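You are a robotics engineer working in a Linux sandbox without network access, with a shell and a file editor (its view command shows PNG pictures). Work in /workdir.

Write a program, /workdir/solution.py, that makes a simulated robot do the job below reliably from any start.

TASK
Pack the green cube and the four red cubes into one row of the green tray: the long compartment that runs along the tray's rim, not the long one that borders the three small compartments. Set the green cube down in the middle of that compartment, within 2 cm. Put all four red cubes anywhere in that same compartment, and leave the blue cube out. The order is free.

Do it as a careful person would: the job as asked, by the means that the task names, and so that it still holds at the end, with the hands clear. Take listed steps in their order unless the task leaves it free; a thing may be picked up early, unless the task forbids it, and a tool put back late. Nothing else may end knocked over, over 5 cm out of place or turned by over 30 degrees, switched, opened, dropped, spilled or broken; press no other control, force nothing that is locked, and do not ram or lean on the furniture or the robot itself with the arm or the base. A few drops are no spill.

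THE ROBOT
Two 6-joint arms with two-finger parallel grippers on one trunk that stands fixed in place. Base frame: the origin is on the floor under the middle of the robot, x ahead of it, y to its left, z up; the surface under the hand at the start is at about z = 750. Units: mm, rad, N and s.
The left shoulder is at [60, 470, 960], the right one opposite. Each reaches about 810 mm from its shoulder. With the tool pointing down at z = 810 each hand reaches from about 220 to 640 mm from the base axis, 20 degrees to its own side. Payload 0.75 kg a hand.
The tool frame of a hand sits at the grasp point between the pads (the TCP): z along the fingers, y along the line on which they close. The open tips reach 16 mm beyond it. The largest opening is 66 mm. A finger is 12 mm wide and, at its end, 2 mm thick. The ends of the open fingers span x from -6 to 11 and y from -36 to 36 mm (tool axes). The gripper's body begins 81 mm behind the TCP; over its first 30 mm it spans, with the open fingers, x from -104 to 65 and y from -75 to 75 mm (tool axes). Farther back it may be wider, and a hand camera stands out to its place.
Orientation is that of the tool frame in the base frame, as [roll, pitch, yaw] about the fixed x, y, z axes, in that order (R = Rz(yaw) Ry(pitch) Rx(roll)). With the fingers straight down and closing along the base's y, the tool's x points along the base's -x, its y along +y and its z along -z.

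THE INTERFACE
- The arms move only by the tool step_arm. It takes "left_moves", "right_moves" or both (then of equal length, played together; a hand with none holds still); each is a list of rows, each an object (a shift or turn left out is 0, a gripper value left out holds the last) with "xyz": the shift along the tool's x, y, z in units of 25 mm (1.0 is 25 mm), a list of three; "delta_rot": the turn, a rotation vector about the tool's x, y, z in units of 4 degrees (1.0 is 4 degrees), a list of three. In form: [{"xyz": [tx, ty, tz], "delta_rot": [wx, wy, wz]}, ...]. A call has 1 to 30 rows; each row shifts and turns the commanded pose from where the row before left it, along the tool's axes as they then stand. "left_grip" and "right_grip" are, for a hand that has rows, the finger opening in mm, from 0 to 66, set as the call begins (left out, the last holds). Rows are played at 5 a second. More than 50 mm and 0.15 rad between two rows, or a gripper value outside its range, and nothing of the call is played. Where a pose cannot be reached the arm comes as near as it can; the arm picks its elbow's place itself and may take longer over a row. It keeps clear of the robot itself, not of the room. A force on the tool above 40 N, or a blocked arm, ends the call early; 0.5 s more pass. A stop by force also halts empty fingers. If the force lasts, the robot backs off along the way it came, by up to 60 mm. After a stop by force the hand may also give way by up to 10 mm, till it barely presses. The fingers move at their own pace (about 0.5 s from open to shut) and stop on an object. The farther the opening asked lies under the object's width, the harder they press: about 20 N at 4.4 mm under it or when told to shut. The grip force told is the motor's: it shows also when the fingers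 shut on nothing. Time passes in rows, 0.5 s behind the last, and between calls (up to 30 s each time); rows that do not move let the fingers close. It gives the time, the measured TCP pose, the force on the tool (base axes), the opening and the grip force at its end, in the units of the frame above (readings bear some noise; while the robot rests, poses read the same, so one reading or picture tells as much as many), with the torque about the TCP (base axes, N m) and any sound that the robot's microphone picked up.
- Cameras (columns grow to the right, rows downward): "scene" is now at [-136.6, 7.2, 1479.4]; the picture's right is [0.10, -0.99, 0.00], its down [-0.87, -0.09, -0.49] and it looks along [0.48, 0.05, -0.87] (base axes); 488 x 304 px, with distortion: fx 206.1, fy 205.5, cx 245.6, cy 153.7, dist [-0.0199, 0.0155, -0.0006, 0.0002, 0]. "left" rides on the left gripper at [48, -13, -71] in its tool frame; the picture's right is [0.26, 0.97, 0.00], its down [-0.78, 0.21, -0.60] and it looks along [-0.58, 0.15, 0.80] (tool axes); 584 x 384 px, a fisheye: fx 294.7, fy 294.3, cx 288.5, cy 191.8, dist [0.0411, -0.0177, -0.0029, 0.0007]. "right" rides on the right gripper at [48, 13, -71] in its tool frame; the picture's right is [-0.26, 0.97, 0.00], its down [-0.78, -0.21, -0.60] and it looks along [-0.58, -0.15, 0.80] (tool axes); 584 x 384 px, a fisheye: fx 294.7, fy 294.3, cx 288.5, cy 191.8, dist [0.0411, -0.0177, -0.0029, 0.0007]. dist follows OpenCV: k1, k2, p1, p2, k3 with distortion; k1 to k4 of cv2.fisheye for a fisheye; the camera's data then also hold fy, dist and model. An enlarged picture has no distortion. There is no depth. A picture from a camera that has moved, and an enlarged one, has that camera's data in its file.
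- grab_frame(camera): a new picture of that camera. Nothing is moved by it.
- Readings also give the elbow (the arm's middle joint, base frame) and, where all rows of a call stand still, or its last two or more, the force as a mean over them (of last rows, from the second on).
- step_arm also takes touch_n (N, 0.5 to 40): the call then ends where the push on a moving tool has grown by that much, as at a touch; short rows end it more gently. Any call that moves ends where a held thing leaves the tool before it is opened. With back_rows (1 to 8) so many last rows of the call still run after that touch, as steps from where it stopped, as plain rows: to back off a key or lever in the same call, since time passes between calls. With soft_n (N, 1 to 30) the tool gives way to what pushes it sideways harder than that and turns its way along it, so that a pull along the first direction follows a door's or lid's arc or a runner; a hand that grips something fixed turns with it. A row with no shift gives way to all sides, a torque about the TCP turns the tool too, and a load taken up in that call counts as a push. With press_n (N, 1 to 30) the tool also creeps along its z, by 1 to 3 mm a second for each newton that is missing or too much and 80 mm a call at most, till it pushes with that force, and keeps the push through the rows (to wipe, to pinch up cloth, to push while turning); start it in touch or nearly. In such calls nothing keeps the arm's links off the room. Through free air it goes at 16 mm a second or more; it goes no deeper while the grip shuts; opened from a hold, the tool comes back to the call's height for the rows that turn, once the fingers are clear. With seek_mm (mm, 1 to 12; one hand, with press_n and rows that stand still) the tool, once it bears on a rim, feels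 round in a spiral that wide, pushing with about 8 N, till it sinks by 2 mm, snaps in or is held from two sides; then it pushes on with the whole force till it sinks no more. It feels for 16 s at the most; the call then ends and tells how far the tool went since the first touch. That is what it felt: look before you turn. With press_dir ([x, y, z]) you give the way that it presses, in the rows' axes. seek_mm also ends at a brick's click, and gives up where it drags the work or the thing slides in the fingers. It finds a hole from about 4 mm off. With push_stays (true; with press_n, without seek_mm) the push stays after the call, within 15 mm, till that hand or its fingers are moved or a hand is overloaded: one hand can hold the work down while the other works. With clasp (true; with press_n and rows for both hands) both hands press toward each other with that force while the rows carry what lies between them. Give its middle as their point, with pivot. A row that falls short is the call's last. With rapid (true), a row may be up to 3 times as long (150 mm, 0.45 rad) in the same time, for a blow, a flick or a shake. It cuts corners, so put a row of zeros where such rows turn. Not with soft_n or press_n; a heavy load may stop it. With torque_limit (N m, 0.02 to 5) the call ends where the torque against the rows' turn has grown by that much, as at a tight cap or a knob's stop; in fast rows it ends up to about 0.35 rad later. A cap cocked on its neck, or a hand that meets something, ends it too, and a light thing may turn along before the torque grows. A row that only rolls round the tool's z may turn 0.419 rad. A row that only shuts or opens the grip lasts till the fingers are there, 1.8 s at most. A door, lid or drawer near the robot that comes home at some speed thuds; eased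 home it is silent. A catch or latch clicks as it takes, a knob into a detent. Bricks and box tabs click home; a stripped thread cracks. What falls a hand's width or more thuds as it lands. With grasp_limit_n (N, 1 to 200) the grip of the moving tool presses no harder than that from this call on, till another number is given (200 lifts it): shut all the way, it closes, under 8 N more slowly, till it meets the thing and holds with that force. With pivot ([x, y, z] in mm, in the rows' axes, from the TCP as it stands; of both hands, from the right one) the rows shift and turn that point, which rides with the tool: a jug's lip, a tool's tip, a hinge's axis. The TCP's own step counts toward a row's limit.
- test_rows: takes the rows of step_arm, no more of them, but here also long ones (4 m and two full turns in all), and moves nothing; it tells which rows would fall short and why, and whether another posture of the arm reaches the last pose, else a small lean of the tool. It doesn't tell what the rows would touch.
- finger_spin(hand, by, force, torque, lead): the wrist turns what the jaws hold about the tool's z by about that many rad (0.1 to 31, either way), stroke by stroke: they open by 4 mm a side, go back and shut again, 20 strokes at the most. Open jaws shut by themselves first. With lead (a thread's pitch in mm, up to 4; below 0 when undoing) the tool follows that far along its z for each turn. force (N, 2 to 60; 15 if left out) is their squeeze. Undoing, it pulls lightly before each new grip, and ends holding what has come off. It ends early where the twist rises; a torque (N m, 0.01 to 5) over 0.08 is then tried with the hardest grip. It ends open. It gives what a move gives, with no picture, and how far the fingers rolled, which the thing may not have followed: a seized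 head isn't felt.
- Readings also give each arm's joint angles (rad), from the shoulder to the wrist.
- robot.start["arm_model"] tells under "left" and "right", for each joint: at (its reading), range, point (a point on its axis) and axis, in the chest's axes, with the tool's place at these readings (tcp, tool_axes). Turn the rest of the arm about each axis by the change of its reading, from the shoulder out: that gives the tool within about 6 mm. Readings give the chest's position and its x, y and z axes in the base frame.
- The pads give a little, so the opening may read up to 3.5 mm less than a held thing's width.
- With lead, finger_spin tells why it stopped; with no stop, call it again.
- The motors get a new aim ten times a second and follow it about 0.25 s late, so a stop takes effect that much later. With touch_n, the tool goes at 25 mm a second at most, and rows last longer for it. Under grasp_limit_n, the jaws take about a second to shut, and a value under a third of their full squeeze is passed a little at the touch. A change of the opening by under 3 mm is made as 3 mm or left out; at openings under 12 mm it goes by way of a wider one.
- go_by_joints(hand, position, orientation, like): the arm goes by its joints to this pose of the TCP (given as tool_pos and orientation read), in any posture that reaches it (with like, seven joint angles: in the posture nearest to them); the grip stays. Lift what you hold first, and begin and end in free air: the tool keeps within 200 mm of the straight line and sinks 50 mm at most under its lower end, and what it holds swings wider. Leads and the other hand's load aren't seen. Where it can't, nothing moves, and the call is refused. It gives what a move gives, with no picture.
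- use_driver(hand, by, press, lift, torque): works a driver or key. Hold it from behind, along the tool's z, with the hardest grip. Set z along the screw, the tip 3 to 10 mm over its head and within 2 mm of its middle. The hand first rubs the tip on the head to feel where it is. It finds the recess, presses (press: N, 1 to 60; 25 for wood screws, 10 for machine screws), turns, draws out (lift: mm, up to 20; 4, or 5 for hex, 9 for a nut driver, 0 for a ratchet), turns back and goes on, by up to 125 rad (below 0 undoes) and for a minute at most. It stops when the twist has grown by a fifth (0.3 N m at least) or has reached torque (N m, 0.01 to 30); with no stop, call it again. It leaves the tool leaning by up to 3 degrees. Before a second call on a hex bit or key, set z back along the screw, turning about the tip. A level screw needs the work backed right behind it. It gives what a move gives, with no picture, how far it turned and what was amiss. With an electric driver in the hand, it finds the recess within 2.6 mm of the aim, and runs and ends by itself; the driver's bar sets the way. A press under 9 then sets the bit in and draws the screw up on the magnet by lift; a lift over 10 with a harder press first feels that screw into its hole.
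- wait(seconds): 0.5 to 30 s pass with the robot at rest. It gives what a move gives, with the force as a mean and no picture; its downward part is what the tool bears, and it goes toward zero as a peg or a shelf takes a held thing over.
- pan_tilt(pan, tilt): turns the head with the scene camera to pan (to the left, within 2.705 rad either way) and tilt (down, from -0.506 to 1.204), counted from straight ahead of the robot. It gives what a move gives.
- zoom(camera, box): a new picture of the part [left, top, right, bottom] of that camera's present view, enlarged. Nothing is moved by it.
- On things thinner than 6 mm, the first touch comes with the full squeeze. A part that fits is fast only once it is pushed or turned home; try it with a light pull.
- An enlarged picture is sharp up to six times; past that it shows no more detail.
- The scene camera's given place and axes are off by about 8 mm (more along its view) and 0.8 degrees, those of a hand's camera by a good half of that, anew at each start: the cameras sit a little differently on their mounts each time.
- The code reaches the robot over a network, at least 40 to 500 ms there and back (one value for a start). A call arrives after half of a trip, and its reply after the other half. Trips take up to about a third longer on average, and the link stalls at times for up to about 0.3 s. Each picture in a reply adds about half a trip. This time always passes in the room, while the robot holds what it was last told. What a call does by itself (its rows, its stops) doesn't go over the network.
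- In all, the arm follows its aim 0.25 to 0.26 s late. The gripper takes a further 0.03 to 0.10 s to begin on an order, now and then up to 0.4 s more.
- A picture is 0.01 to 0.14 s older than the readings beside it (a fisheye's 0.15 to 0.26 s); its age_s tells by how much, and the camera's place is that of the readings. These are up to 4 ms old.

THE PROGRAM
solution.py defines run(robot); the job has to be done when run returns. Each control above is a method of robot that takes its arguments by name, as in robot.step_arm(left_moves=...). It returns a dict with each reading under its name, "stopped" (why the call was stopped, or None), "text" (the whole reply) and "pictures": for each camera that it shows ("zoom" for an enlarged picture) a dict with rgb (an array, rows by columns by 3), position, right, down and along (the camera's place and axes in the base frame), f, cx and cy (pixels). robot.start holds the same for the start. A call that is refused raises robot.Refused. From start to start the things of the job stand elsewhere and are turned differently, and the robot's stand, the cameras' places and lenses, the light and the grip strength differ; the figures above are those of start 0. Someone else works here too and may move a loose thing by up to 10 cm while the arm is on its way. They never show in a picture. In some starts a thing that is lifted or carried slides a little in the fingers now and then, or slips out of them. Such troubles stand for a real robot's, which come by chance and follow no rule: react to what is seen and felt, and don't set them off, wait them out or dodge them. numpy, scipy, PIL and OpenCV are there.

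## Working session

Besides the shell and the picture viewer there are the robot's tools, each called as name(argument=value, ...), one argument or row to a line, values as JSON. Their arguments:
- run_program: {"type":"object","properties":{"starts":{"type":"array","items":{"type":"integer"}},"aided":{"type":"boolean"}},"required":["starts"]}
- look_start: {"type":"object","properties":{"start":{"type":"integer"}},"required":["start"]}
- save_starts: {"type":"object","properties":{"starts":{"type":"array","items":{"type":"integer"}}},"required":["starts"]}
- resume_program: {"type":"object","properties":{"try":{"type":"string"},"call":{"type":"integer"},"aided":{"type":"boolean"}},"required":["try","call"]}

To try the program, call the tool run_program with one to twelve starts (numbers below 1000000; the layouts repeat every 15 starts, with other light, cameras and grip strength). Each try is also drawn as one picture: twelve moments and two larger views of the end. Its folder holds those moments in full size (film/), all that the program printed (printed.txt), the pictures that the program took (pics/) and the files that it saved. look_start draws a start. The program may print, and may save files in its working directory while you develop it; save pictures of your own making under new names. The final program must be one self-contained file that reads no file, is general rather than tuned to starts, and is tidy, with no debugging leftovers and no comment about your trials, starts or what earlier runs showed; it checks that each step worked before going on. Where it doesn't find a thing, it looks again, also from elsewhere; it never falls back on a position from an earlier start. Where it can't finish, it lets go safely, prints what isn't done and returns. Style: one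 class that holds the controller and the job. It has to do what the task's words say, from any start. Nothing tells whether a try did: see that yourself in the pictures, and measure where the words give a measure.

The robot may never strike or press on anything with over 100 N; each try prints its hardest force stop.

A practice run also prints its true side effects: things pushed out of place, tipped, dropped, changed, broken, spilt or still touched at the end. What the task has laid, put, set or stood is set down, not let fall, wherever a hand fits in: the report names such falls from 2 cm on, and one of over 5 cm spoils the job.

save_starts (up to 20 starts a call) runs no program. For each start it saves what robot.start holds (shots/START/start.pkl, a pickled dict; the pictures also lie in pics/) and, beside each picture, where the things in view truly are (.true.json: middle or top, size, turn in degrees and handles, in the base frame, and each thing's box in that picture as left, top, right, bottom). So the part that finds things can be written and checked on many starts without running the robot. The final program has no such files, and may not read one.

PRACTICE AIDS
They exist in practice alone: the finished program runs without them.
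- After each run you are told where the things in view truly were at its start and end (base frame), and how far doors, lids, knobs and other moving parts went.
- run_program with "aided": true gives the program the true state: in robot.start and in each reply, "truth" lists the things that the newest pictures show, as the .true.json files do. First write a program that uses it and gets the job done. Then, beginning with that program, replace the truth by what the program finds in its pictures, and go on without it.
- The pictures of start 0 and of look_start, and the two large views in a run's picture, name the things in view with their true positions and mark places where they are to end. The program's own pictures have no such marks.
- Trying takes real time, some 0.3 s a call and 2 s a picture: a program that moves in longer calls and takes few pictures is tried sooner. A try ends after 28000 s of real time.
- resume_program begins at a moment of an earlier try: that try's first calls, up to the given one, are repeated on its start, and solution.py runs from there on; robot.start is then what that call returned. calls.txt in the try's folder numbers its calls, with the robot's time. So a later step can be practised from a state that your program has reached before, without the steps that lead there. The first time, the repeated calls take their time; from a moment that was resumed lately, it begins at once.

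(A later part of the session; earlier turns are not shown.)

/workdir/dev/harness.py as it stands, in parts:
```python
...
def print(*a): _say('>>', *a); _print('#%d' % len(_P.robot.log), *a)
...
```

```bash
cd /workdir/dev && cat job.py
```

```text
# ---------------------------------------------------------------------------- the arms

def unit(vector):
    return vector / np.linalg.norm(vector)


def wrist_offset(arm, tool):
    return tool[:3, 3] - HAND_LENGTH * tool[:3, 2] - arm.shoulder


def joint_axes(arm, tool):
    """A point on each joint's axis and its direction, for a tool pose with the elbow up."""
    way = wrist_offset(arm, tool)
    across, reach = unit(np.cross((0, 0, 1), way)), np.linalg.norm(way)
    elbow = way / 2 + np.sqrt(max(LINK_LENGTH ** 2 - reach ** 2 / 4, 0)) * np.cross(way / reach, across)
    forearm = unit(way - elbow)
    return (arm.shoulder + np.array([0 * way, 0 * way, elbow, way, way, way]),
            np.array([(0, 0, 1), across, across, forearm, unit(np.cross(forearm, tool[:3, 2])), tool[:3, 2]]))


def error_slopes(arm, tool):
    """How the tool shifts and turns with each of the errors listed in ERROR_SPREAD."""
    points, axes = joint_axes(arm, tool)
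    points = np.vstack([points, np.tile(RELAY_MIDDLE, (3, 1))])
    axes = np.vstack([axes, np.eye(3)])
    turns = np.vstack([np.cross(axes, tool[:3, 3] - points).T, axes.T])
    return np.hstack([turns, np.eye(6)[:, :3], linalg.block_diag(tool[:3, :3], tool[:3, :3]), np.eye(6)])


def true_pose(arm, read):
    return nudge(read, error_slopes(arm, read) @ arm.errors, read[:3, 3])


def motor_pose(arm, true):
    """What the motors read when the tool truly has this pose."""
    read = true
    for _ in range(3):
        read = nudge(true, -error_slopes(arm, read) @ arm.errors, true[:3, 3])
    return read


def unwound_heading(arm, tool):
    """The tool's heading, counted the way round that the wrist can roll."""
    x, y, _ = wrist_offset(arm, tool)
    return np.arctan2(y, x) + wrap(heading(tool) - np.arctan2(y, x))


def rows_between(arm, start, goal):
    """The rows of step_arm along a straight line from one tool pose to another."""
    first, last = unwound_heading(arm, start), unwound_heading(arm, goal)
    tilt = turn((0, 0, -first)) @ start[:3, :3]
    swing = turn_vector(turn((0, 0, -last)) @ goal[:3, :3] @ tilt.T)
    way = goal[:3, 3] - start[:3, 3]
    count = 1 + int(max(np.linalg.norm(way) / ROW_LENGTH, np.hypot(last - first, np.linalg.norm(swing)) / ROW_TURN))
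    poses = [upright(*start[:3, 3] + part * way, first + part * (last - first))
             @ make_pose((0, 0, 0), turn(part * swing) @ tilt) for part in np.linspace(0, 1, count + 1)]
    return [{"xyz": (to_local(before, after[:3, 3]) / 25).tolist(),
             "delta_rot": (turn_vector(before[:3, :3].T @ after[:3, :3]) / (4 * DEGREE)).tolist()}
            for before, after in zip(poses, poses[1:])]


# ---------------------------------------------------------------------------- planning

def tool_at(place, stance):
    """The tool's pose for holding a cube that stands at this place."""
    rotation = tool_rotation(heading(place) + stance.twist, stance.lean, stance.bank)
    tool = make_pose(place[:3, 3] - GRASP_DEPTH * rotation[:, 2], rotation)
    return raised(tool, HALF * abs(stance.bank) + stance.lift)


def hovering(tool, height):
    """The tool's pose at a height above; a leaning tool also backs off, to keep the place in sight."""
    back = max(height - LOW, 0)
    return make_pose((0, 0, height - back) - tool[:3, 2] * back / -tool[2, 2]) @ tool


def beyond(value, limit, scale):
    return (max(value - limit, 0) / scale) ** 2


def strain(arm, tool, lean):
    """How hard this pose is for the arm, which is shaky with a straight elbow or wrist; infinite if too hard."""
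    way = wrist_offset(arm, tool) - arm.errors[MAP_SHIFT]
    reach, roll = np.linalg.norm(way), abs(wrap(heading(tool) - np.arctan2(way[1], way[0])))
    if reach > 585 or roll > 150 * DEGREE - 1.3 * lean:
        return np.inf
    bend = np.arcsin(reach / (2 * LINK_LENGTH)) + np.arcsin(way[2] / reach) - lean
    if bend < 11 * DEGREE:
        return np.inf
    return beyond(reach, 505, 25) + beyond(26 * DEGREE, bend, 7 * DEGREE) + beyond(roll, 90 * DEGREE, 50 * DEGREE)


def crowding(tool, opening, boxes):
    """How tight the room is for the hand; infinite if it doesn't fit or has a wall between its fingers."""
    fingers, body = (min(clearance(points, boxes), points[:, 2].min() - TABLE)
                     for points in (transform(tool, finger_points(opening)), transform(tool, HAND_BODY)))
    tips = transform(tool, np.array([(0, side * opening / 2, FINGER_TIP) for side in (-1, 1)]))
    if fingers < -3 or body < 6 or rays_hit(tips[0], tips[1:], boxes)[0]:
        return np.inf
    return beyond(5.5, fingers, 2) + beyond(25, body, 10)


def best_stance(arm, place, lean, way, boxes, failures):
    """The cheapest stance in which a hand with this lean takes or leaves a cube at a place."""
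    best = Record(cost=np.inf)
    for bank, twist in itertools.product(BANKS, way.twists):
        posture = dict(arm=arm, place=place, twist=twist, lean=lean, bank=bank)
        tool = tool_at(place, Record(lift=0, **posture))
        width = 2 * HALF * np.abs(tool[:3, 1] @ place[:3, :3]).sum()
        cost = strain(arm, tool, lean) + (lean / (40 * DEGREE)) ** 2 + beyond(width, 2 * HALF, 3.3)
        if cost >= best.cost:
            continue
        cost += 4 * sum(np.exp(-distance(tool, pose, 40)) for name, pose in failures if name == arm.name)
        for opening, lift in way.grips:
            total = cost + (way.grips[0][0] - opening) / 10 + lift / 2
            if total < best.cost and opening >= width + way.spare:
                total += crowding(raised(tool, lift), opening, boxes)
                best = cheapest([best, Record(cost=total, opening=opening, lift=lift, width=width, **posture)])
    return best


def cheapest(options):
    return min(options, key=lambda option: option.cost, default=Record(cost=np.inf))


def in_row(tray, cube):
    x, y, _ = to_local(tray.pose, cube.pose[:3, 3])
    return abs(x) < 134 and abs(y - ROW_Y) < 27 and not perched(tray, cube)


def perched(tray, cube):
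    return cube.pose[2, 3] > support(tray, *cube.pose[:2, 3]) + HALF + 7 or cube.pose[2, 2] < np.cos(20 * DEGREE)


def misplaced(tray, cubes):
    """The green and red cubes that are still to be moved."""
    def from_middle(cube):
        return np.linalg.norm(to_local(tray.pose, cube.pose[:3, 3])[:2] - (0, ROW_Y))

    green = [cube for cube in cubes if cube.kind == "green"
             and (not in_row(tray, cube) or from_middle(cube) > GREEN_TOLERANCE)]
    return green + [cube for cube in cubes if cube.kind == "red"
                    and (not in_row(tray, cube) or (green and from_middle(cube) < 40))]


def row_place(tray, along, across=0.0):
    return tray.pose @ make_pose((along, ROW_Y + across, TRAY_FLOOR + HALF))


def takes_two_slots(tray, cube):
    return sum(clearance(transform(row_place(tray, slot), CUBE_SIDES), boxes_of([cube])) < ROW_GAP
               for slot in RED_SLOTS) > 1


def row_places(tray, colour, others):
    """Free places for a cube in the tray's row, each with the cost of its straying from a slot."""
    slots, strays = ((0.0,), STRAYS[:5]) if colour == "green" else (RED_SLOTS, STRAYS)
    boxes, to_be_taken, places = boxes_of([tray] + others), boxes_of(misplaced(tray, others)), []
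    for slot, along, across in itertools.product(slots, strays, (0, -6, 6)):
        place = row_place(tray, slot + along, across)
        sides = transform(place, CUBE_SIDES)
        free = clearance(sides, boxes) > ROW_GAP and clearance(sides, to_be_taken) > 3 * ROW_GAP
        if free and (colour == "green" or abs(slot + along) > 44):
            places.append((place, (along / 4) ** 2 + (across / 12) ** 2))
    return places


def relay_places(view, others):
    """Bare places on the table where a cube can wait for another grasp, each with a cost."""
    boxes, places = boxes_of(others), []
    for x, y in itertools.product(range(-80, 121, 40), range(-160, 161, 40)):
        middle = np.add(RELAY_MIDDLE, (x, y, HALF))
        column, row = np.round(project(view, middle[None])[0]).astype(int)
        room = clearance(middle[None], boxes)
        if room > 62 and view.bare[row - 35:row + 35, column - 35:column + 35].mean() > 0.9:
            places += [(upright(*middle, yaw), beyond(90, room, 30) + beyond(room, 120, 100))
                       for yaw in np.arange(0, 90, 15) * DEGREE]
    return places


# ---------------------------------------------------------------------------- the job

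class Packer:
    """The controller of the head and both arms, and the job. A step that fails raises RuntimeError."""

    def __init__(self, robot):
        self.robot, self.reading = robot, robot.start
        self.setbacks = (RuntimeError, ValueError, cv2.error, robot.Refused)
        self.arms = [self.new_arm(name, side) for name, side in SIDES.items()]
        self.plate = Record(kind="plate", pose=make_pose(PLATE_MIDDLE))
        self.head_offset = None
        self.table, self.tray, self.cubes = None, None, []
        self.load, self.failures, self.in_doubt = None, [], False

    def new_arm(self, name, side):
        arm = Record(name=name, side=side, shoulder=np.multiply(SHOULDER, (1, side, 1)), parked=False, mount=None,
                     errors=np.zeros(len(ERROR_SPREAD)), spread=np.diag(ERROR_SPREAD ** 2), last_look=np.eye(4))
        arm.told_mount = np.linalg.inv(self.read_pose(arm)) @ make_view(self.reading["pictures"][name]).pose
        return arm

    # Moving

    def read_pose(self, arm):
        rotation = Rotation.from_euler("xyz", self.reading[f"{arm.name}_orientation"]).as_matrix()
        return make_pose(self.reading[f"{arm.name}_tool_pos"], rotation)

    def tool_pose(self, arm):
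        return true_pose(arm, self.read_pose(arm))

    def width(self, arm):
        return self.reading[f"{arm.name}_grip_width"]

    def play(self, arm, rows, **options):
        arm.parked = False
        self.reading = self.robot.step_arm(**{f"{arm.name}_moves": rows + [STILL]}, **options)
        if self.load and self.load.arm is arm and self.width(arm) < LEAST_WIDTH:
            self.load, self.in_doubt = None, True
            raise RuntimeError("the cube has left the fingers")
        if self.reading["stopped"]:
            raise RuntimeError(f"the {arm.name} arm was stopped: {self.reading['stopped']}")

    def set_grip(self, arm, opening):
        self.play(arm, [STILL] * 3, **{f"{arm.name}_grip": opening})

    def move(self, arm, goal):
        """Goes to a pose in short legs, each aimed anew from where the soft arm has got to."""
        for _ in range(12):
            rows = rows_between(arm, self.read_pose(arm), motor_pose(arm, goal))
            self.play(arm, rows[:LEG_ROWS])
            if len(rows) <= LEG_ROWS:
                return
        raise RuntimeError(f"the {arm.name} arm doesn't get to its goal")

    def settle(self, arm, goal, tolerance, most_above=np.inf):
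        """Goes to a pose and takes out what the joints' friction leaves over."""
        for _ in range(3):
            self.move(arm, goal)
            tool = self.tool_pose(arm)
            if tool[2, 3] - goal[2, 3] > most_above:
                raise RuntimeError(f"something holds the {arm.name} hand up")
            miss = np.linalg.norm(tool[:3, 3] - goal[:3, 3])
            if miss < tolerance and np.linalg.norm(turn_vector(tool[:3, :3].T @ goal[:3, :3])) < 3 * DEGREE:
                return
        if miss > tolerance + 4.5:
            raise RuntimeError(f"the {arm.name} hand stays {miss:.0f} mm off its goal")

    def descend(self, arm, tool):
        """Goes down in short steps. The last is not corrected sideways, which would drag what it touches."""
        for height, tolerance, most_above in ((28, 4, np.inf), (16, 4, 10), (6, 2.5, 9)):
            self.settle(arm, raised(tool, height), tolerance, most_above)
        for _ in range(2):
            self.move(arm, tool)
            gap = self.tool_pose(arm)[2, 3] - tool[2, 3]
            if gap < 2:
                return
            tool = raised(self.tool_pose(arm), -gap)
        if gap > 6:
            raise RuntimeError(f"something holds the {arm.name} hand up")

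    def ascend(self, arm):
        """Rises till hand and cube clear the tray. The wrist moves before the stiffer joints do, so it is held back."""
        tool = self.tool_pose(arm)
        points, axes = joint_axes(arm, tool)
        held_back = nudge(tool, np.concatenate([np.zeros(3), -DEGREE * axes[1]]), points[-1])
        rise = TABLE + HALF + GRASP_DEPTH + CARRY - tool[2, 3]
        for height in (14, 30):
            if height < rise:
                self.move(arm, raised(held_back, height))
        if rise > 5:
            self.move(arm, raised(tool, rise))

    def park(self, arm):
        """Takes the arm out of the head camera's view. A held cube stays low and over the table."""
        if not arm.parked:
            self.ascend(arm)
            holding = self.load and self.load.arm is arm
            position = HOLD_POSITIONS[arm.name] if holding else np.multiply(PARK_POSITION, (1, arm.side, 1))
            self.move(arm, make_pose(position, tool_rotation(0)))
            arm.parked = True

    # Looking

    def head_views(self, area, rows):
        """Enlarged pictures of the head camera that cover an area of the table."""
        whole = make_view(self.robot.grab_frame(camera="scene")["pictures"]["scene"])
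        size, views = np.array(whole.rgb.shape[1::-1]) - 1, []
        xs, ys = np.linspace(*area[0], rows + 1), np.linspace(*area[1], rows + 1)
        for i, j in itertools.product(range(rows), repeat=2):
            corners = np.array(list(itertools.product((xs[i] - 10, xs[i + 1] + 10), (ys[j] - 10, ys[j + 1] + 10),
                                                      [TABLE + HALF])))
            pixels = np.clip(project(whole, corners), 0, size)
            if np.ptp(pixels, axis=0).min() > 10:
                reply = self.robot.zoom(camera="scene", box=[*pixels.min(0).tolist(), *pixels.max(0).tolist()])
                views.append(make_view(reply["pictures"]["zoom"]))
        return views

    def table_view(self, pan, area, rows):
        """A top view of an area. The first sight of the tray tells how the head camera truly sits."""
        if np.abs(np.subtract(self.reading["head pan, tilt"], (pan, HEAD_TILT))).max() > 0.02:
            self.robot.pan_tilt(pan=pan, tilt=HEAD_TILT)
            self.reading = self.robot.wait(seconds=0.5)
        views = self.head_views(area, rows)
        told = views[0].pose
        if self.head_offset is None:
            found = find_tray(top_view(views, area), HEAD_SPREAD)
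            if found:
                self.head_offset = np.linalg.inv(told) @ nudge(told, found.camera, told[:3, 3])
        for view in views:
            view.pose = told if self.head_offset is None else told @ self.head_offset
        return top_view(views, area)

    def missing(self):
        present = [cube.kind for cube in self.cubes] + ([self.load.kind] if self.load else [])
        return {colour: count - present.count(colour) for colour, count in COUNTS.items()}
< truncated lines 317-337 >
..."the tray is not in sight")
        if not self.load and (self.in_doubt or not self.all_found()):
            self.inspect()

    def overlook(self, point):
        """The picture of a point of the table from the nearer hand, or None if it doesn't match the map."""
        arm = min(self.arms, key=lambda arm: np.linalg.norm(point - arm.shoulder))
        self.park(*without(self.arms, arm))
        self.prepare(arm)
        x, y, _ = point - arm.shoulder
        reach, yaw = np.clip(np.hypot(x, y) - 140, 200, 470), np.arctan2(y, x)
        position = arm.shoulder + turn((0, 0, yaw)) @ (reach, 0, OVERLOOK_HEIGHT - arm.shoulder[2])
        self.settle(arm, make_pose(position, tool_rotation(yaw, -10 * DEGREE)), 20)
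        return self.look(arm, None)

    def check_cubes(self, view):
        """Corrects or forgets the mapped cubes that a hand's picture disagrees with. Returns those in its sight."""
        result = fit(view, self.cubes + [self.tray], FIXED, view.pose[:3, 3], [3])
        in_sight = [(cube, share) for cube, seen, share in zip(self.cubes, result.seen, result.share)
                    if seen >= 15 and cube.kind != "blue"]
        for cube, share in in_sight:
            if share < 0.6:
                pose = find_perched([self.table, view], cube, [self.tray] + without(self.cubes, cube))
                if pose is not None:
                    cube.pose = pose
                elif share < 0.3:
                    self.cubes = without(self.cubes, cube)
        return [cube for cube, _ in in_sight]

    def inspect(self):
        """Looks at the cubes from the hands too. That shows those that are hidden from the head or lie askew."""
        unchecked = [cube for cube in self.cubes if cube.kind != "blue"]
        points = [self.tray.pose[:3, 3], *SEARCH_POINTS]
        while unchecked or (points and not self.all_found()):
            point = unchecked.pop(0).pose[:3, 3] if unchecked else points.pop(0)
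            view = self.overlook(point)
            if view is None:
                continue
            unchecked = without(unchecked, *self.check_cubes(view))
            if not self.all_found():
                around = top_view([view], point[:2, None] + (-200, 200))
                found = find_cubes(around, self.tray, self.missing(), self.cubes)
                shares = fit(view, found + self.cubes + [self.tray], FIXED, point, (4, 3)).share
                self.cubes += [cube for cube, share in zip(found, shares) if share > 0.7]
        self.in_doubt = any(perched(self.tray, cube) for cube in self.cubes)
        for arm in self.arms:
            self.park(arm)

    def hand_view(self, arm):
        return read_colours(make_view(self.robot.grab_frame(camera=arm.name)["pictures"][arm.name]))

    def find_mount(self, arm):
        """Finds where the hand's camera truly sits, from a picture of the open fingers before a light ground."""
        view, eye = read_colours(make_view(self.robot.start["pictures"][arm.name])), arm.told_mount[:3, 3]
        for place in (None, (380, 200, 0), (380, 100, -50), (300, 250, 30)):
            if place:
                x, y, yaw = np.multiply(place, (1, arm.side, arm.side * DEGREE))
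                self.move(arm, make_pose((x, y, TABLE + 160), tool_rotation(yaw)))
                view = self.hand_view(arm)
            view.pose = arm.told_mount
            result = locate(view, [Record(kind="fingers", pose=np.eye(4), slack=RIGID)], MOUNT_SPREAD, eye)
            if result.share[0] > 0.8:
                arm.mount = nudge(arm.told_mount, result.camera, eye)
                return
        raise RuntimeError(f"the {arm.name} camera doesn't show its fingers clearly")

    def prepare(self, arm):
        if self.width(arm) < OPEN - 1:
            self.set_grip(arm, OPEN)
        if arm.mount is None:
            self.find_mount(arm)

    def find_load(self, arm, view):
        """Finds how the held cube sits in the fingers, and masks it in the picture."""
        view.pose, load = arm.mount, self.load
        result = locate(view, [Record(kind=load.kind, pose=load.pose, slack=RIGID)], LOAD_SPREAD, load.pose[:3, 3])
        if result.seen[0] >= 8 and result.share[0] > 0.6:
            load.pose = nudge(np.eye(4), result.camera, load.pose[:3, 3])
            load.pose = np.linalg.inv(load.pose) @ result.poses[0]
        view.masked[paint(view, transform(load.pose, CUBE_CORNERS), 5)] = 1

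    def look(self, arm, target):
        """Learns the arm's errors from the hand's picture. The target, if any, has to show where it is mapped."""
        view = self.hand_view(arm)
        read = view.pose @ np.linalg.inv(arm.told_mount)
        if self.load:
            self.find_load(arm, view)

        # The last six errors are those that no model explains; they fade as the hand moves on.
        kept = np.ones(len(ERROR_SPREAD))
        kept[-6:] = 0.9 * np.exp(-distance(read, arm.last_look, 200))
        arm.errors, arm.last_look = arm.errors * kept, read
        arm.spread = arm.spread * np.outer(kept, kept) + np.diag((1 - kept ** 2) * ERROR_SPREAD ** 2)

        tool, slopes, things = true_pose(arm, read), error_slopes(arm, read), [self.tray] + self.cubes
        view.pose = tool @ arm.mount
        expected = slopes @ arm.spread @ slopes.T
        result = locate(view, things, expected, tool[:3, 3])
        shown = [seen >= 8 and share > 0.5 for seen, share in zip(result.seen, result.share)]
        if result.share @ result.seen < 0.6 * result.seen.sum() or not any(
                ok for ok, thing in zip(shown, things) if target is None or thing is target):
            if target is None:
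                return None
            arm.spread = arm.spread + np.diag(ERROR_SPREAD ** 2) / 4
            raise RuntimeError(f"the {'tray' if target is self.tray else 'cube'} is not where it was")
        gain = arm.spread @ slopes.T @ np.linalg.inv(expected)
        arm.errors = arm.errors + gain @ result.camera
        arm.spread = arm.spread - gain @ (expected - result.spread) @ gain.T
        for thing, pose, ok in zip(things, result.poses, shown):
            if ok:
                thing.pose = pose
        view.pose = nudge(view.pose, result.camera, tool[:3, 3])
        return view

    # Planning

    def stances(self, places, way, others, holds):
        """For each hold, a pair of arm and lean, the cheapest stance at any of the places."""
        boxes, found = boxes_of([self.tray, self.plate] + others), []
        for arm, lean in holds:
            options = []
            for place, cost in places:
                if cost < cheapest(options).cost:
                    options.append(best_stance(arm, place, lean, way, boxes, self.failures))
                    options[-1].cost += cost
            found.append(cheapest(options))
        return found

    def plan(self, colour, others, grasps, may_wait):
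        """The cheapest of the grasps with a release to follow it: in the row, or else at a relay place."""
        def pairs(releases, onward):
            return [Record(cost=grasp.cost + release.cost + onward, grasp=grasp, release=release, final=not onward)
                    for grasp, release in zip(grasps, releases)]

        grasps = [grasp for grasp in grasps if grasp.cost < np.inf]
        own_holds = [(grasp.arm, min(grasp.lean, LEANS[-1])) for grasp in grasps]
        row = row_places(self.tray, colour, others)
        options = pairs(self.stances(row, ROW_RELEASE, others, own_holds), onward=0)
        if grasps and cheapest(options).cost > RELAY_COST:
            finals = self.stances(row, ROW_RELEASE, others, itertools.product(self.arms, LEANS))
            finals = [final for final in finals if final.cost < np.inf]
            final_holds = [(final.arm, final.lean) for final in finals]
            for place in relay_places(self.table, [self.tray, self.plate] + others):
                onward = RELAY_COST + min([final.cost + grasp.cost for final, grasp
                                           in zip(finals, self.stances([place], RELAY_GRASP, others, final_holds))],
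                                          default=WAITING_COST if may_wait else np.inf)
                if onward < cheapest(options).cost:
                    options += pairs(self.stances([place], RELAY_RELEASE, others, own_holds), onward)
        return cheapest(options)

    def moves(self, cubes, way, leans):
        for cube in cubes:
            others = without(self.cubes, cube)
            grasps = self.stances([(cube.pose, 0)], way, others, itertools.product(self.arms, leans))
            move = self.plan(cube.kind, others, grasps, may_wait=cube.pose[2, 3] > TABLE + HALF + 2)
            yield Record(cube=cube, **vars(move))

    def choose(self):
        """The next move. Cubes that lie on others go first; one that takes two slots may be moved to make room."""
        cubes = misplaced(self.tray, self.cubes)
        on_top = [cube for cube in cubes if perched(self.tray, cube)]
        in_the_way = [cube for cube in self.cubes if cubes and cube.kind == "red" and takes_two_slots(self.tray, cube)]
        for choice in ((on_top, SKEW_GRASP, LEANS), (cubes + in_the_way, GRASP, LEANS),
                       (cubes + in_the_way, SKEW_GRASP, [*LEANS, FAR_LEAN])):
            move = cheapest(self.moves(*choice))
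            if move.cost < np.inf:
                break
        return move

    # The job

    def pick(self, cube, stance):
        arm = stance.arm
        self.prepare(arm)
        for height in (HIGH, LOW):
            self.settle(arm, hovering(tool_at(cube.pose, stance), height), 12 if height == HIGH else 6)
            self.look(arm, cube)
        if stance.opening < OPEN:
            self.set_grip(arm, stance.opening)
        self.descend(arm, tool_at(cube.pose, stance))
        self.set_grip(arm, 0)
        if not LEAST_WIDTH < self.width(arm) < stance.width + 2:
            self.set_grip(arm, stance.opening)
            raise RuntimeError(f"the fingers didn't close on the {cube.kind} cube's faces")
        self.cubes = without(self.cubes, cube)
        tool = self.tool_pose(arm)
        x, _, z = tool[:3, :3].T @ cube.pose[:3, 2]
        held = make_pose(to_local(tool, cube.pose[:3, 3]) * (1, 0, 1), turn((0, np.arctan2(x, z), 0)))
        self.load = Record(arm=arm, kind=cube.kind, lean=stance.lean, taken_at=self.read_pose(arm), pose=held)
        self.ascend(arm)

    def release_pose(self, stance, on_tray):
        """The tool's pose at which the held cube, as it sits in the fingers, stands at the stance's place."""
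        place = self.tray.pose @ on_tray
        rotation = tool_at(place, stance)[:3, :3]
        corners = transform(self.load.pose, CUBE_CORNERS) @ rotation.T
        foot = (*corners.mean(0)[:2], corners[:, 2].min())
        return make_pose(place[:3, 3] - (0, 0, HALF) - foot, rotation)

    def put(self, stance, final):
        arm, on_tray = stance.arm, np.linalg.inv(self.tray.pose) @ stance.place
        for height in (CARRY, LOW + 6):
            self.settle(arm, raised(self.release_pose(stance, on_tray), height), 12 if height == CARRY else 6)
            self.look(arm, self.tray if final else None)
        self.descend(arm, self.release_pose(stance, on_tray))
        self.load = None
        self.set_grip(arm, max(stance.opening, self.width(arm) + 4))
        self.ascend(arm)

    def let_go(self):
        """Sets a held cube down where it was taken from, or on whatever stops it on the way down."""
        arm = self.load.arm
        origin = true_pose(arm, self.load.taken_at)
        with contextlib.suppress(*self.setbacks):
            self.ascend(arm)
            self.settle(arm, raised(origin, CARRY), 12)
        with contextlib.suppress(*self.setbacks):
            tool = self.tool_pose(arm)
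            self.descend(arm, raised(tool, origin[2, 3] - tool[2, 3]))
        self.load, self.in_doubt = None, True
        self.set_grip(arm, self.width(arm) + 10)
        self.ascend(arm)

    def advance(self):
        """Moves one cube to the row or to a relay place. Returns False when nothing is left to do."""
        if self.load:
            hold = Record(arm=self.load.arm, lean=self.load.lean, cost=0.0)
            move = self.plan(self.load.kind, self.cubes, [hold], may_wait=True)
        else:
            move = self.choose()
        if move.cost == np.inf:
            if not self.undone():
                return False
            if self.load:
                self.let_go()
            raise RuntimeError("no cube that is left can be moved")
        stance = move.grasp
        try:
            if not self.load:
                self.pick(move.cube, stance)
            stance = move.release
            self.put(stance, move.final)
        except self.setbacks:
            self.failures.append((stance.arm.name, tool_at(stance.place, stance)))
            raise
        return True

    def undone(self):
        """What the last survey shows to be left of the job."""
        if self.tray is None:
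            return ["the tray was not found"]
        left = [f"a {cube.kind} cube is not in its place" for cube in misplaced(self.tray, self.cubes)]
        left += [f"a {colour} cube was not found" for colour in ("green", "red") for _ in range(self.missing()[colour])]
        if any(cube.kind == "blue" and in_row(self.tray, cube) for cube in self.cubes):
            left.append("the blue cube is in the row")
        if self.load:
            left.append(f"a {self.load.kind} cube is in the hand")
        return left

    def doubt_everything(self):
        """Forgets what was learnt about the arms and the head, in case a moved thing has misled it."""
        self.in_doubt, self.head_offset = True, None
        for arm in self.arms:
            arm.errors, arm.spread = np.zeros(len(ERROR_SPREAD)), np.diag(ERROR_SPREAD ** 2)

    def work(self):
        """Surveys and moves in turn. Returns False if it has to give up."""
        in_a_row = 0
        for _ in range(MOST_MOVES):
            try:
                self.survey()
                if not self.advance():
                    return True
                in_a_row = 0
            except self.setbacks as setback:
                print(f"Setback: {setback}")
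                in_a_row += 1
                if in_a_row == MOST_SETBACKS:
                    break
                if in_a_row > 1:
                    self.doubt_everything()
        return False

    def run(self):
        if not self.work():
            for last_step in (self.let_go, self.survey) if self.load else (self.survey,):
                with contextlib.suppress(*self.setbacks):
                    last_step()
        undone = self.undone()
        if undone:
            print("Not done: " + "; ".join(undone))
        else:
            print("Done: the green cube is in the middle of the row, with the four red ones beside it.")


def run(robot):
    Packer(robot).run()
```

```bash
cd /workdir && ls runs | tail -20; for s in 4 5; do echo == $s; ls runs/023_start$s; cat runs/023_start$s/printed.txt | head -40; done; sed -n 310,342p dev/job.py
```

```text
020_start12
020_start3
020_start4
020_start7
021_start0
021_start10
021_start12
021_start3
021_start4
021_start7
022_start0
022_start3
022_start4
022_start7
023_start11
023_start14
023_start19
023_start3
023_start4
023_start5
== 4
calls.txt
film
film.png
log.pkl
pics
printed.txt
solution.py
trace.txt
#21 Setback: something holds the left hand up
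#36 Setback: the cube is not where it was
#223 Setback: the cube is not where it was
#312 Done: the green cube is in the middle of the row, with the four red ones beside it.
== 5
calls.txt
film
film.png
log.pkl
pics
printed.txt
solution.py
trace.txt
#18 Setback: the cube is not where it was
#199 Setback: something holds the right hand up
#295 Setback: the cube is not where it was
#314 Setback: something holds the right hand up
#410 Done: the green cube is in the middle of the row, with the four red ones beside it.
        for view in views:
            view.pose = told if self.head_offset is None else told @ self.head_offset
        return top_view(views, area)

    def missing(self):
        present = [cube.kind for cube in self.cubes] + ([self.load.kind] if self.load else [])
        return {colour: count - present.count(colour) for colour, count in COUNTS.items()}

    def all_found(self):
        return not (self.missing()["red"] or self.missing()["green"])

    def survey(self):
        """Maps the tray and the cubes, and looks farther round for what doesn't show."""
        for arm in self.arms:
            self.park(arm)
        self.tray, self.cubes = None, []
        for pan, area, rows in HEAD_SEARCH:
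            view = self.table_view(pan, area, rows)
            if self.tray is None:
                found = find_tray(view, FIXED)
                if not found:
                    continue
                self.table, self.tray = view, on_table("tray", found.poses[0], 0.7, 0.004)
            self.cubes += find_cubes(view, self.tray, self.missing(), self.cubes)
            if self.all_found():
                break
        if self.tray is None:
            raise RuntimeError("the tray is not in sight")
        if not self.load and (self.in_doubt or not self.all_found()):
            self.inspect()

    def overlook(self, point):
        """The picture of a point of the table from the nearer hand, or None if it doesn't match the map."""
```

```bash
cd /workdir && cat dev/harness.py; cat dev/fault_first.py; cat dev/fault_misc.py; cat /tmp/keys.txt
```

```text
# ======================= practice harness (not part of the final program)
import pickle as _pickle, time as _time, traceback as _tb
np.set_printoptions(suppress=True, precision=1, linewidth=170)
class _Tap:
    def __init__(s, robot): s._r, s.log, s.start, s.Refused = robot, [], robot.start, robot.Refused
    def __getattr__(s, name):
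        def call(**kw):
            try: r = getattr(s._r, name)(**kw)
            except s._r.Refused as e:
                s.log.append((name, kw, str(e))); raise
            s.log.append((name, kw, dict(r))); return r
        return call
_lines = []
def _say(*a): _lines.append(' '.join(str(x) for x in a))
_locate = locate
def locate(view, things, spread, pivot):
    r = _locate(view, things, spread, pivot)
    _say('      fit#%d' % len(_P.robot.log), things[0].kind, r.camera[:3], r.camera[3:] / DEGREE, ' '.join('%s%d/%d' % (t.kind[0], round(a * b), b) for t, a, b in zip(things, r.share, r.seen)))
    return r
def _wrap(name, after):
    f = getattr(Packer, name)
    def g(self, *a, **k):
        r = f(self, *a, **k); after(self, r, *a, **k); return r
    setattr(Packer, name, g)
def _st(s): return '%s@%s hd%.0f lean%.0f bank%.0f d%.0f op%s/%d w%.0f c%.1f' % (s.arm.name, s.place[:2, 3], wrap(heading(s.place) + s.twist) / DEGREE, s.lean / DEGREE, s.bank / DEGREE, np.linalg.norm(wrist_offset(s.arm, tool_at(s.place, s))), s.opening, s.lift, s.width, s.cost)
_wrap('survey', lambda p, r: _say('SURVEY#%d t=%.0f' % (len(p.robot.log), p.reading.get('clock', 0)), 'tray', p.tray.pose[:2, 3], '%.1f' % (heading(p.tray.pose) / DEGREE),
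      ' '.join('%s%s' % (c.kind[0], 'T%s' % to_local(p.tray.pose, c.pose[:3, 3])[:2] if c.pose[2, 3] > 767 else c.pose[:2, 3]) for c in p.cubes)))
def _truth(p, r):
    t = sum([x[2].get('truth') or [] for x in p.robot.log[-25:] if isinstance(x[2], dict) and x[0] == 'zoom'][-4:], [])
    odd = sorted({(*x['centre'], x['yaw'], x['tilt']) for x in t if x['name'] == 'cube' and x['centre'][2] > 771})
    if odd: _say('>> ODD truth', odd)
_wrap('survey', _truth)
_fp = find_perched
def find_perched(views, cube, others):
    t0 = _time.process_time(); r = _fp(views, cube, others)
    _say('   PERCH#%d' % len(_P.robot.log), cube.kind, cube.pose[:3, 3], '->', None if r is None else (r[:3, 3], 'tilt %.0f' % np.degrees(np.arccos(min(r[2, 2], 1)))), '%.1fs' % (_time.process_time() - t0))
    _pickle.dump(([(v.rgb.astype(np.uint8), {k: getattr(v, k, None) for k in ('pose', 'focal', 'centre', 'model', 'dist')}) for v in views], vars(cube), [vars(o) for o in others]), open('perch_%d_%d.pkl' % (len(_P.robot.log), len(_lines)), 'wb'))
    return r
def _after_move(p, r, arm, goal):
    t = p.tool_pose(arm)
    _say('        mv#%d' % len(p.robot.log), arm.name[0], goal[:3, 3], 'miss', t[:3, 3] - goal[:3, 3], turn_vector(t[:3, :3] @ goal[:3, :3].T) / DEGREE, 'F', np.array(p.reading[arm.name + '_wrist_force']), 'w', p.width(arm))
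_wrap('move', _after_move)
_wrap('set_grip', lambda p, r, arm, o: _say('    grip#%d' % len(p.robot.log), o, '->', p.width(arm), p.reading[arm.name + '_grip_force'], p.tool_pose(arm)[:3, 3]))
_wrap('find_load', lambda p, r, arm, v: _say('      load', p.load.pose[:3, 3]))
_pick, _put = Packer.pick, Packer.put
def _pick2(p, cube, s): _say('  PICK', cube.kind, _st(s)); return _pick(p, cube, s)
def _put2(p, s, final): _say('  PUT', 'final' if final else 'relay', _st(s)); return _put(p, s, final)
Packer.pick, Packer.put = _pick2, _put2
_print = print
def print(*a): _say('>>', *a); _print('#%d' % len(_P.robot.log), *a)
def run(robot):
    global _P
    tap = _Tap(robot)
    if not {'left', 'right'} <= set(tap.start.get('pictures') or {}):
        tap.start = dict(robot.wait(seconds=0.5)); tap.start['pictures'] = {n: robot.grab_frame(camera=n)['pictures'][n] for n in ('left', 'right')}
    _P = Packer(tap)
    try: _P.run()
    except Exception: _print(_tb.format_exc()); _say(_tb.format_exc())
    open('trace.txt', 'w').write('\n'.join(_lines) + '\n')
    _pickle.dump((tap.start, tap.log), open('log.pkl', 'wb'))

# ---- injected fault: each arm's first target is mapped 40-100 mm off, unturned, where it is as alone as can be
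_rng = None
_used = set()
_advance4 = Packer.advance
def _advance_move(p):
    global _rng
    if _rng is None: _rng = np.random.default_rng(int(abs(p.robot.start['left_tool_pos'][0]) * 1000) + SEED)
    if len(_used) < 2 and not p.load and misplaced(p.tray, p.cubes):
        move = p.choose(); arm = move.grasp.arm
        if arm.name not in _used:
            _used.add(arm.name); cube = move.cube; true = cube.pose
            for _ in range(60):
                size, way = _rng.uniform(40, 100), _rng.uniform(0, 2 * np.pi)
                cube.pose = make_pose((size * np.cos(way), size * np.sin(way), 0)) @ true
                if clearance(transform(cube.pose, CUBE_SIDES), boxes_of(without(p.cubes, cube) + [p.tray, p.plate])) > 5 and support(p.tray, *cube.pose[:2, 3]) == TABLE:
                    move = cheapest(p.moves([cube], GRASP, LEANS))
                    if move.cost < 30 and move.grasp.arm is arm:
                        _say('>> FAULT cube', cube.kind, (cube.pose - true)[:2, 3])
                        p.choose = lambda: move
                        p.cubes = [cube] + [c for c in p.cubes if c is not cube and c.kind == 'red' and in_row(p.tray, c)]
                        try: return _advance4(p)
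                        finally: del p.choose
            cube.pose = true
    return _advance4(p)
Packer.advance = _advance_move

# ---- injected faults: blind spots and steps that always fail
def _mode():
    x = _P.robot.start['left_tool_pos'][0]
    return MODES[min(MODES, key=lambda k: abs(k - x))]
_fc, _ft = find_cubes, find_tray
def find_cubes(view, tray, missing, known):
    cubes = _fc(view, tray, missing, known)
    if view.pose[2, 3] > 1300:
        if _mode() == 'green': cubes = [c for c in cubes if c.kind != 'green' or in_row(tray, c)]
        if _mode() == 'red': cubes = [c for c in cubes if c.kind != 'red' or in_row(tray, c) or c.pose[1, 3] > -80]
        if _mode() in ('offg', 'offr', 'ghost'):
            kind = 'green' if _mode() == 'offg' else 'red'
            for c in sorted([c for c in cubes if c.kind == kind and not in_row(tray, c)], key=lambda c: c.pose[1, 3])[:1]:
                if c.pose[0, 3] > 420 or kind == 'green' and c.pose[1, 3] < 60:
                    c.pose = make_pose((-25, 0, 0) if _mode() != 'ghost' else (-110, -60, 0)) @ c.pose
    return cubes
def find_tray(view, spread):
    pan = _P.reading['head pan, tilt'][0]
    if _mode() == 'tray' or _mode() == 'wide' and abs(pan - 0.12) < 0.03 or _mode() == 'wide2' and pan < 0.3: return None
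    return _ft(view, spread)
_put6 = Packer.put
def _put_fail(p, s, final):
    if _mode() == 'put':
        p.settle(s.arm, raised(p.release_pose(s, np.linalg.inv(p.tray.pose) @ s.place), CARRY), 12)
        raise RuntimeError('injected')
    return _put6(p, s, final)
Packer.put = _put_fail
MODES = {340: 'offg', 467: 'ghost', 430: 'offr', 313: 'red'}
```

```bash
cd /workdir && head -32 runs/023_start4/trace.txt | cut -c1-200; echo ......; awk '/SURVEY/{n++} {l[NR]=$0} /holds the/{for(i=NR-22;i<=NR+3;i++) if (i in l) print l[i]; print "-----"}' runs/023_start5/trace.txt | cut -c1-200
```

```text
        mv#2 l [300. 520. 970.] miss [-3.1 -0.1 -2.9] [-0.6 -0.4 -0.2] F [14.8  1.9  3.6] w 66.0
        mv#6 r [ 300. -520.  970.] miss [-2.4 -0.4 -1. ] [ 0.3 -0.1  0.2] F [ 9.1 -0.9  1. ] w 66.0
SURVEY#11 t=12 tray [522.9 359.1] -70.2 g[297.6  69.9] r[527.5  34.4] r[529.6  -4.9] r[527.2  73.9] r[529.2 112.8] b[673.6  62.6]
>> FAULT cube green [62.1  2. ]
  PICK green left@[359.7  72. ] hd-108 lean12 bank0 d475 op66.0/0 w30 c0.1
      fit#11 fingers [-4.6  0.1 -1.4] [-0.1 -0.1  0.3] f63/68
        mv#14 l [364.   85.  869.8] miss [ 2.4 -2.7 -0.2] [ 0.2 -0.3 -0.1] F [-13.   15.5  -1.2] w 66.0
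      fit#15 tray [55.7 16.3 13.4] [-1.7 -3.9  4. ] t0/0 g30/33
        mv#16 l [359.9  73.8 814.8] miss [ 1.8 -1.1  4.7] [-0.5 -0.3 -0. ] F [ 3.8 -3.6  6.9] w 66.0
      fit#17 tray [ 8.2  1.1 -8.2] [1.1 2.7 0.8] t0/0 g42/42
        mv#18 l [358.2  73.4 802.8] miss [ -1.9   2.9 -11.9] [0.9 0.9 0. ] F [  8.6 -11.3  -2.4] w 66.0
        mv#19 l [358.2  73.4 802.8] miss [-1.3  3.  -9.4] [0.8 0.6 0.1] F [  9.9 -11.4  -8.5] w 66.0
        mv#20 l [358.2  73.4 802.8] miss [-0.4  1.2 -1.2] [ 0.2  0.2 -0.1] F [ 4.  -7.  -9.6] w 66.0
        mv#21 l [358.2  73.4 790.8] miss [ 1.8 -3.  12. ] [-0.7 -0.8 -0.1] F [ 0.9 -1.1  0.6] w 66.0
>> Setback: something holds the left hand up
        mv#22 l [362.3  67.8 817.3] miss [ -3.    2.8 -14.1] [ 0.9  0.8 -0. ] F [ 0.1 -0.3 -8.9] w 66.0
        mv#23 l [362.3  67.8 833.3] miss [-1.2  1.2  0.3] [ 0.1 -0.  -0.1] F [ -0.9   1.1 -10.9] w 66.0
        mv#24 l [360.   70.4 843. ] miss [-0.1 -0.5 -0.4] [-0.1 -0.1 -0.1] F [ -1.    1.1 -10.9] w 66.0
        mv#27 l [300. 520. 970.] miss [-3.1 -2.7 -2.2] [-0.9  0.4  0.3] F [-1.1 -1.8 -9.8] w 66.0
SURVEY#32 t=44 tray [522.9 359.1] -70.2 g[297.6  70. ] r[527.4  34.4] r[529.5  -4.9] r[527.2  73.9] r[529.3 112.9] b[673.6  62.6]
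  PICK green left@[297.6  70. ] hd-18 lean0 bank0 d466 op66.0/0 w30 c0.1
        mv#35 l [297.6  70.  870. ] miss [ 3.4  0.6 -0.1] [-0.1 -0.  -0.3] F [-6.3 17.1 -0.8] w 66.0
      fit#36 tray [-10.8  -2.   -2.5] [-4.6  1.2 -1.7] t9/32 g0/21 r1/25 r0/28 r3/42 r3/31 b2/29
>> Setback: the cube is not where it was
        mv#39 l [300. 520. 970.] miss [-5.8  1.   1.6] [-0.4 -0.6  0.3] F [-10.5  -3.3  -6.6] w 66.0
        mv#47 l [226.2 190.4 910. ] miss [ 0.3 -2.4  0. ] [-0.  -0.1 -0.1] F [-7.9 12.8 -2.9] w 66.0
      fit#48 tray [-2.2  8.4  3.2] [-1.   2.   0.6] t87/87 g40/42 r18/22 r28/31 r21/21 r9/9 b0/0
        mv#50 l [418.5 197.4 910. ] miss [-0.3  0.5  1.3] [ 0.3  0.  -0. ] F [-17.7  13.8  -2.8] w 66.0
      fit#51 tray [1.4 1.4 1.3] [-0.5  0.2 -0.2] t127/127 g36/36 r20/20 r29/29 r22/23 r32/32 b42/42
        mv#54 l [300. 520. 970.] miss [ 0.4  0.9 -0. ] [-0.3 -0.3 -0.3] F [15.1  0.1  1.9] w 66.0
SURVEY#54 t=87 tray [522.7 359.8] -70.3 g[295.9  69.2] r[527.8  32.9] r[530.   -5.9] r[527.8  72.6] r[529.8 112.4] b[675.2  61.7]
  PICK green left@[295.9  69.2] hd-111 lean12 bank0 d440 op66.0/0 w30 c1.3
......
        mv#175 l [368.  492.2 806.4] miss [ 0.3 -0.7 -0.4] [0.3 0.1 0.2] F [4.3 2.2 7.3] w 28.9
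        mv#176 l [368.  492.2 794.4] miss [-0.2 -1.2  0.3] [-0.1  0.  -0.4] F [ 4.9 -1.2  6.8] w 28.9
        mv#177 l [368.  492.2 784.4] miss [-0.3 -0.9 -0.2] [-0.   0.2 -0.1] F [ 2.8 -1.   6.4] w 28.9
        mv#178 l [368.  492.2 778.4] miss [ 0.  -0.1  0.5] [0.  0.1 0. ] F [ 0.9 -0.9  7.7] w 28.9
    grip#179 38 -> 38.1 0.0 [368.  492.4 778.9]
        mv#180 l [371.4 492.7 792.9] miss [ -5.   -0.1 -10.8] [-0.   1.3 -0.2] F [11.7  0.  -8.9] w 38.1
        mv#181 l [371.4 492.7 808.9] miss [-4.5  0.1 -1.3] [-0.2  0.4  0.1] F [  0.7  -1.6 -10.7] w 38.1
        mv#182 l [368.  492.4 843. ] miss [-1.5  0.6 -1.3] [-0.1  0.3  0. ] F [ -2.4  -0.9 -11.7] w 38.1
        mv#183 l [300. 520. 970.] miss [ 0.  -1.8 -0.7] [ 0.  -0.5 -0.1] F [  0.6  -1.7 -11. ] w 38.1
SURVEY#188 t=249 tray [451.6 393.9] 93.5 gT[-0.7 75.7] r[527.1   6.3] r[530.9 -32.9] rT[103.4  76.1] rT[-101.5   75.6] b[673.1  37.5]
>> FAULT cube red [-47.9 -38.8]
  PICK red right@[483.  -71.7] hd3 lean24 bank0 d519 op66.0/0 w30 c0.7
      fit#188 fingers [ 1.5 -3.6  2. ] [0.1 0.  0. ] f66/68
        mv#191 r [454.5 -73.  869.1] miss [ 1.4  0.6 -0.1] [0.1 0.2 0.2] F [-12.6 -16.4  -0.4] w 65.9
      fit#192 tray [-47.9 -26.2   0.7] [-1.6  3.3 -3.2] t0/0 r42/42 r0/0 r0/0
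        mv#193 r [479.7 -71.3 814.1] miss [-0.9  2.2 -0.3] [-0.2 -0.1 -0.2] F [-17.9 -19.    1.1] w 65.9
      fit#194 tray [-3.3 -6.4 -4.2] [ 0.8 -1.4  0.2] t0/0 r42/42 r0/0 r0/0
        mv#195 r [480.4 -69.9 802.1] miss [ 0.6  0.5 -0.6] [ 0.2 -0.2  0. ] F [-19.4 -21.6   2.8] w 65.9
        mv#196 r [480.4 -69.9 790.1] miss [1.6 1.7 7.2] [ 0.4 -0.2  0.1] F [-18.7 -19.9   7.6] w 65.9
        mv#197 r [480.4 -69.9 790.1] miss [3.3 2.6 6.4] [ 0.7 -0.9  0.1] F [10.  11.7 11. ] w 65.5
        mv#198 r [480.4 -69.9 790.1] miss [2.9 2.2 6.4] [ 0.8 -0.7 -0.1] F [-4.  -4.1 10. ] w 65.9
        mv#199 r [480.4 -69.9 780.1] miss [ 3.3  2.8 15.9] [ 1.  -0.8 -0.4] F [ 1.6  2.6 20.6] w 65.1
>> Setback: something holds the right hand up
-----
        mv#278 l [370.6 439.5 782.3] miss [-0.2 -0.6 -0.8] [-0.2  0.1 -0.1] F [ 4.8 -1.9  6.2] w 28.9
        mv#279 l [370.6 439.5 776.3] miss [-0.3  1.  -0.3] [ 0.3 -0.1 -0.1] F [4.5 0.1 5.9] w 28.9
    grip#280 38 -> 38.1 0.0 [370.1 440.7 775.9]
        mv#281 l [373.5 440.3 789.9] miss [ -6.7   0.7 -11.3] [ 0.2  1.9 -0. ] F [  7.2  -0.8 -10.7] w 38.1
        mv#282 l [373.5 440.3 805.9] miss [-4.3 -0.3 -1.4] [-0.1  0.7 -0.2] F [ -2.9  -1.1 -11.3] w 38.1
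        mv#283 l [370.1 440.7 843. ] miss [ 0.3 -0.3 -0.8] [-0.2 -0.3  0. ] F [ -2.   -1.2 -10.6] w 38.1
        mv#285 l [300. 520. 970.] miss [-1.  -0.6 -0.8] [-0.3  0.4  0.2] F [  0.4  -0.5 -10.9] w 38.1
SURVEY#290 t=366 tray [451.6 393.9] 93.4 gT[-0.7 75.8] r[530.9 -32.8] rT[103.4  76.1] rT[50.7 78.2] rT[-101.5   75.5] b[673.1  37.5]
  PICK red right@[530.9 -32.8] hd3 lean35 bank10 d535 op66.0/0 w35 c10.3
        mv#294 r [486.7 -46.1 870.7] miss [ 0.3  0.5 -0.6] [-0.1 -0.2  0.4] F [-15.5 -20.    0.3] w 65.9
      fit#295 tray [ 1.4 -0.3  0.6] [ 0.3 -0.  -1.4] t2/7 g0/0 r0/42 r0/0 r0/0 r0/0 b0/28
>> Setback: the cube is not where it was
        mv#299 r [ 300. -520.  970.] miss [-3.7  1.9 -3.4] [ 0.4  1.  -0.2] F [ 2.1  1.9 -7.6] w 65.9
SURVEY#304 t=383 tray [451.6 394. ] 93.4 gT[-0.7 75.8] r[531.  -32.8] rT[103.4  76.1] rT[50.7 78.3] rT[-101.5   75.5] b[673.1  37.6]
  PICK red right@[531.  -32.8] hd93 lean35 bank-10 d548 op66.0/0 w35 c13.2
        mv#308 r [522.  -78.1 870.7] miss [ 1.7 -0.  -0.4] [-0.4  0.2 -0.1] F [-24.2 -15.1   0.2] w 65.9
      fit#309 tray [47.  25.4 -1.6] [-0.5 -1.8  1.6] t74/79 g7/7 r20/20 r18/18 r1/1 r0/0 b42/42
        mv#310 r [527.8 -40.2 815.7] miss [ -1.8  -0.7 -16.2] [-0.7  0.9  0.2] F [10.8  8.  -4.8] w 65.9
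        mv#311 r [527.8 -40.2 815.7] miss [-1.   0.6 -5.5] [-0.1  0.2  0.3] F [19.9 14.3 -7.2] w 65.9
      fit#312 tray [ 2.1  4.8 -1.3] [0.3 0.2 0.3] t99/105 g18/18 r42/42 r17/17 r0/0 r11/11 b42/42
        mv#313 r [527.4 -40.6 803.8] miss [-2.4  0.3 -0.4] [ 0.   0.2 -0.1] F [ 7.6  6.8 -7.7] w 65.9
        mv#314 r [527.4 -40.6 791.8] miss [ 0.3  1.5 12.9] [ 0.5 -0.8  0.2] F [-0.3  0.2 -0.8] w 65.9
>> Setback: something holds the right hand up
-----
```

```bash
cd /workdir/dev && ls ../runs | cut -d_ -f1 | sort | uniq -c | tr '\n' ' '; cat t_desc.py; cat > t_force.py <<'EOF'
import glob,re,sys,numpy as np
rows=[]
for f in sorted(glob.glob('../runs/%s/trace.txt'%sys.argv[1])):
    prev=None
    for l in open(f):
        m=re.match(r'\s+mv#(\d+) (\w) \[(.*?)\] miss \[(.*?)\] \[(.*?)\] F \[(.*?)\] w (\S+)',l)
        if m:
            g=np.array(m[3].split(),float); d=np.array(m[4].split(),float); F=np.array(m[6].split(),float)
            if g[2]<806: rows.append((g[2],d[2],F[2],float(m[7]),f,m[1]))
a=np.array([r[:4] for r in rows])
print(len(a))
for lo,hi in ((-30,-5),(-5,2),(2,5),(5,9),(9,30)):
    s=a[(a[:,1]>=lo)&(a[:,1]<hi)]
    if len(s): print(lo,hi,len(s),np.percentile(s[:,2],[0,5,50,95,99,100]).round(1))
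for r in rows:
    if r[1]>7 or r[2]>14: print(r)
EOF
python3 t_force.py '01[0-2]_*' | tail -50
```

```text
      1 002       1 003       1 004      12 005       3 006      12 007      12 008      12 009       8 010       1 011       1 012       1 013       1 014       4 015       1 016       1 017       1 018       6 019       6 020       6 021       4 022       6 023 import sys,re,glob,numpy as np,collections
S=collections.defaultdict(list); shares=[]
for d in sorted(sum([glob.glob('/workdir/runs/'+a) for a in sys.argv[1:]],[])):
    try: lines=open(d+'/trace.txt').read().split('\n')
    except: continue
    seq=[]
    for l in lines:
        s=l.strip()
        if s.startswith('fit#') and ' tray ' in s:
            seq=[]
            for k,a,b in re.findall(r'([trgb])(\d+)/(\d+)',s): shares.append((k,int(a),int(b),d.split('/')[-1],s.split()[0]))
        elif s.startswith('mv#'):
            g,m=[np.array(x.split(),float) for x in re.findall(r'\[([^\]]*)\]',s)[:2]]
            F=np.array(re.search(r'F \[([^\]]*)\]',s).group(1).split(),float)
            seq.append((g,m,F,s.split()[0]))
        elif s.startswith('grip#') and len(seq)>=4 and len(seq)<13:
            z0=seq[-1][0][2]; count=collections.Counter()
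            if abs(seq[0][0][2]-z0-28)<0.5:
                for g,m,F,n in seq:
                    h=round(g[2]-z0); S[h,count[h]].append((m[2],F[2],d.split('/')[-1],n)); count[h]+=1
            seq=[]
for k in sorted(S,reverse=True):
    v=np.array([x[:2] for x in S[k]]); print(k,len(v),'miss pct',np.round(np.percentile(v[:,0],[0,5,50,95,99,100]),1),'Fz',np.round(np.percentile(v[:,1],[0,50,99,100]),1),max(S[k])[2:])
for lo in (8,15,25):
    v=[(a/b,k,a,b,d,n) for k,a,b,d,n in shares if b>=lo]; print(lo,len(v),sorted(v)[:6])
582
-30 -5 129 [-11.   -9.6  -5.5  -1.4   1.5   2.1]
-5 2 369 [-12.1   1.3   4.9   6.7   7.9  10.7]
2 5 72 [1.5 3.1 5.  6.  6.3 6.5]
5 9 11 [ 3.6  3.8  5.3 12.3 13.8 14.2]
9 30 1 [3.4 3.4 3.4 3.4 3.4 3.4]
(np.float64(773.3), np.float64(5.6), np.float64(14.2), 29.0, '../runs/010_start0/trace.txt', '228')
(np.float64(793.4), np.float64(7.3), np.float64(3.9), 65.7, '../runs/010_start3/trace.txt', '174')
(np.float64(792.6), np.float64(10.1), np.float64(3.4), 66.0, '../runs/012_start3/trace.txt', '92')
```

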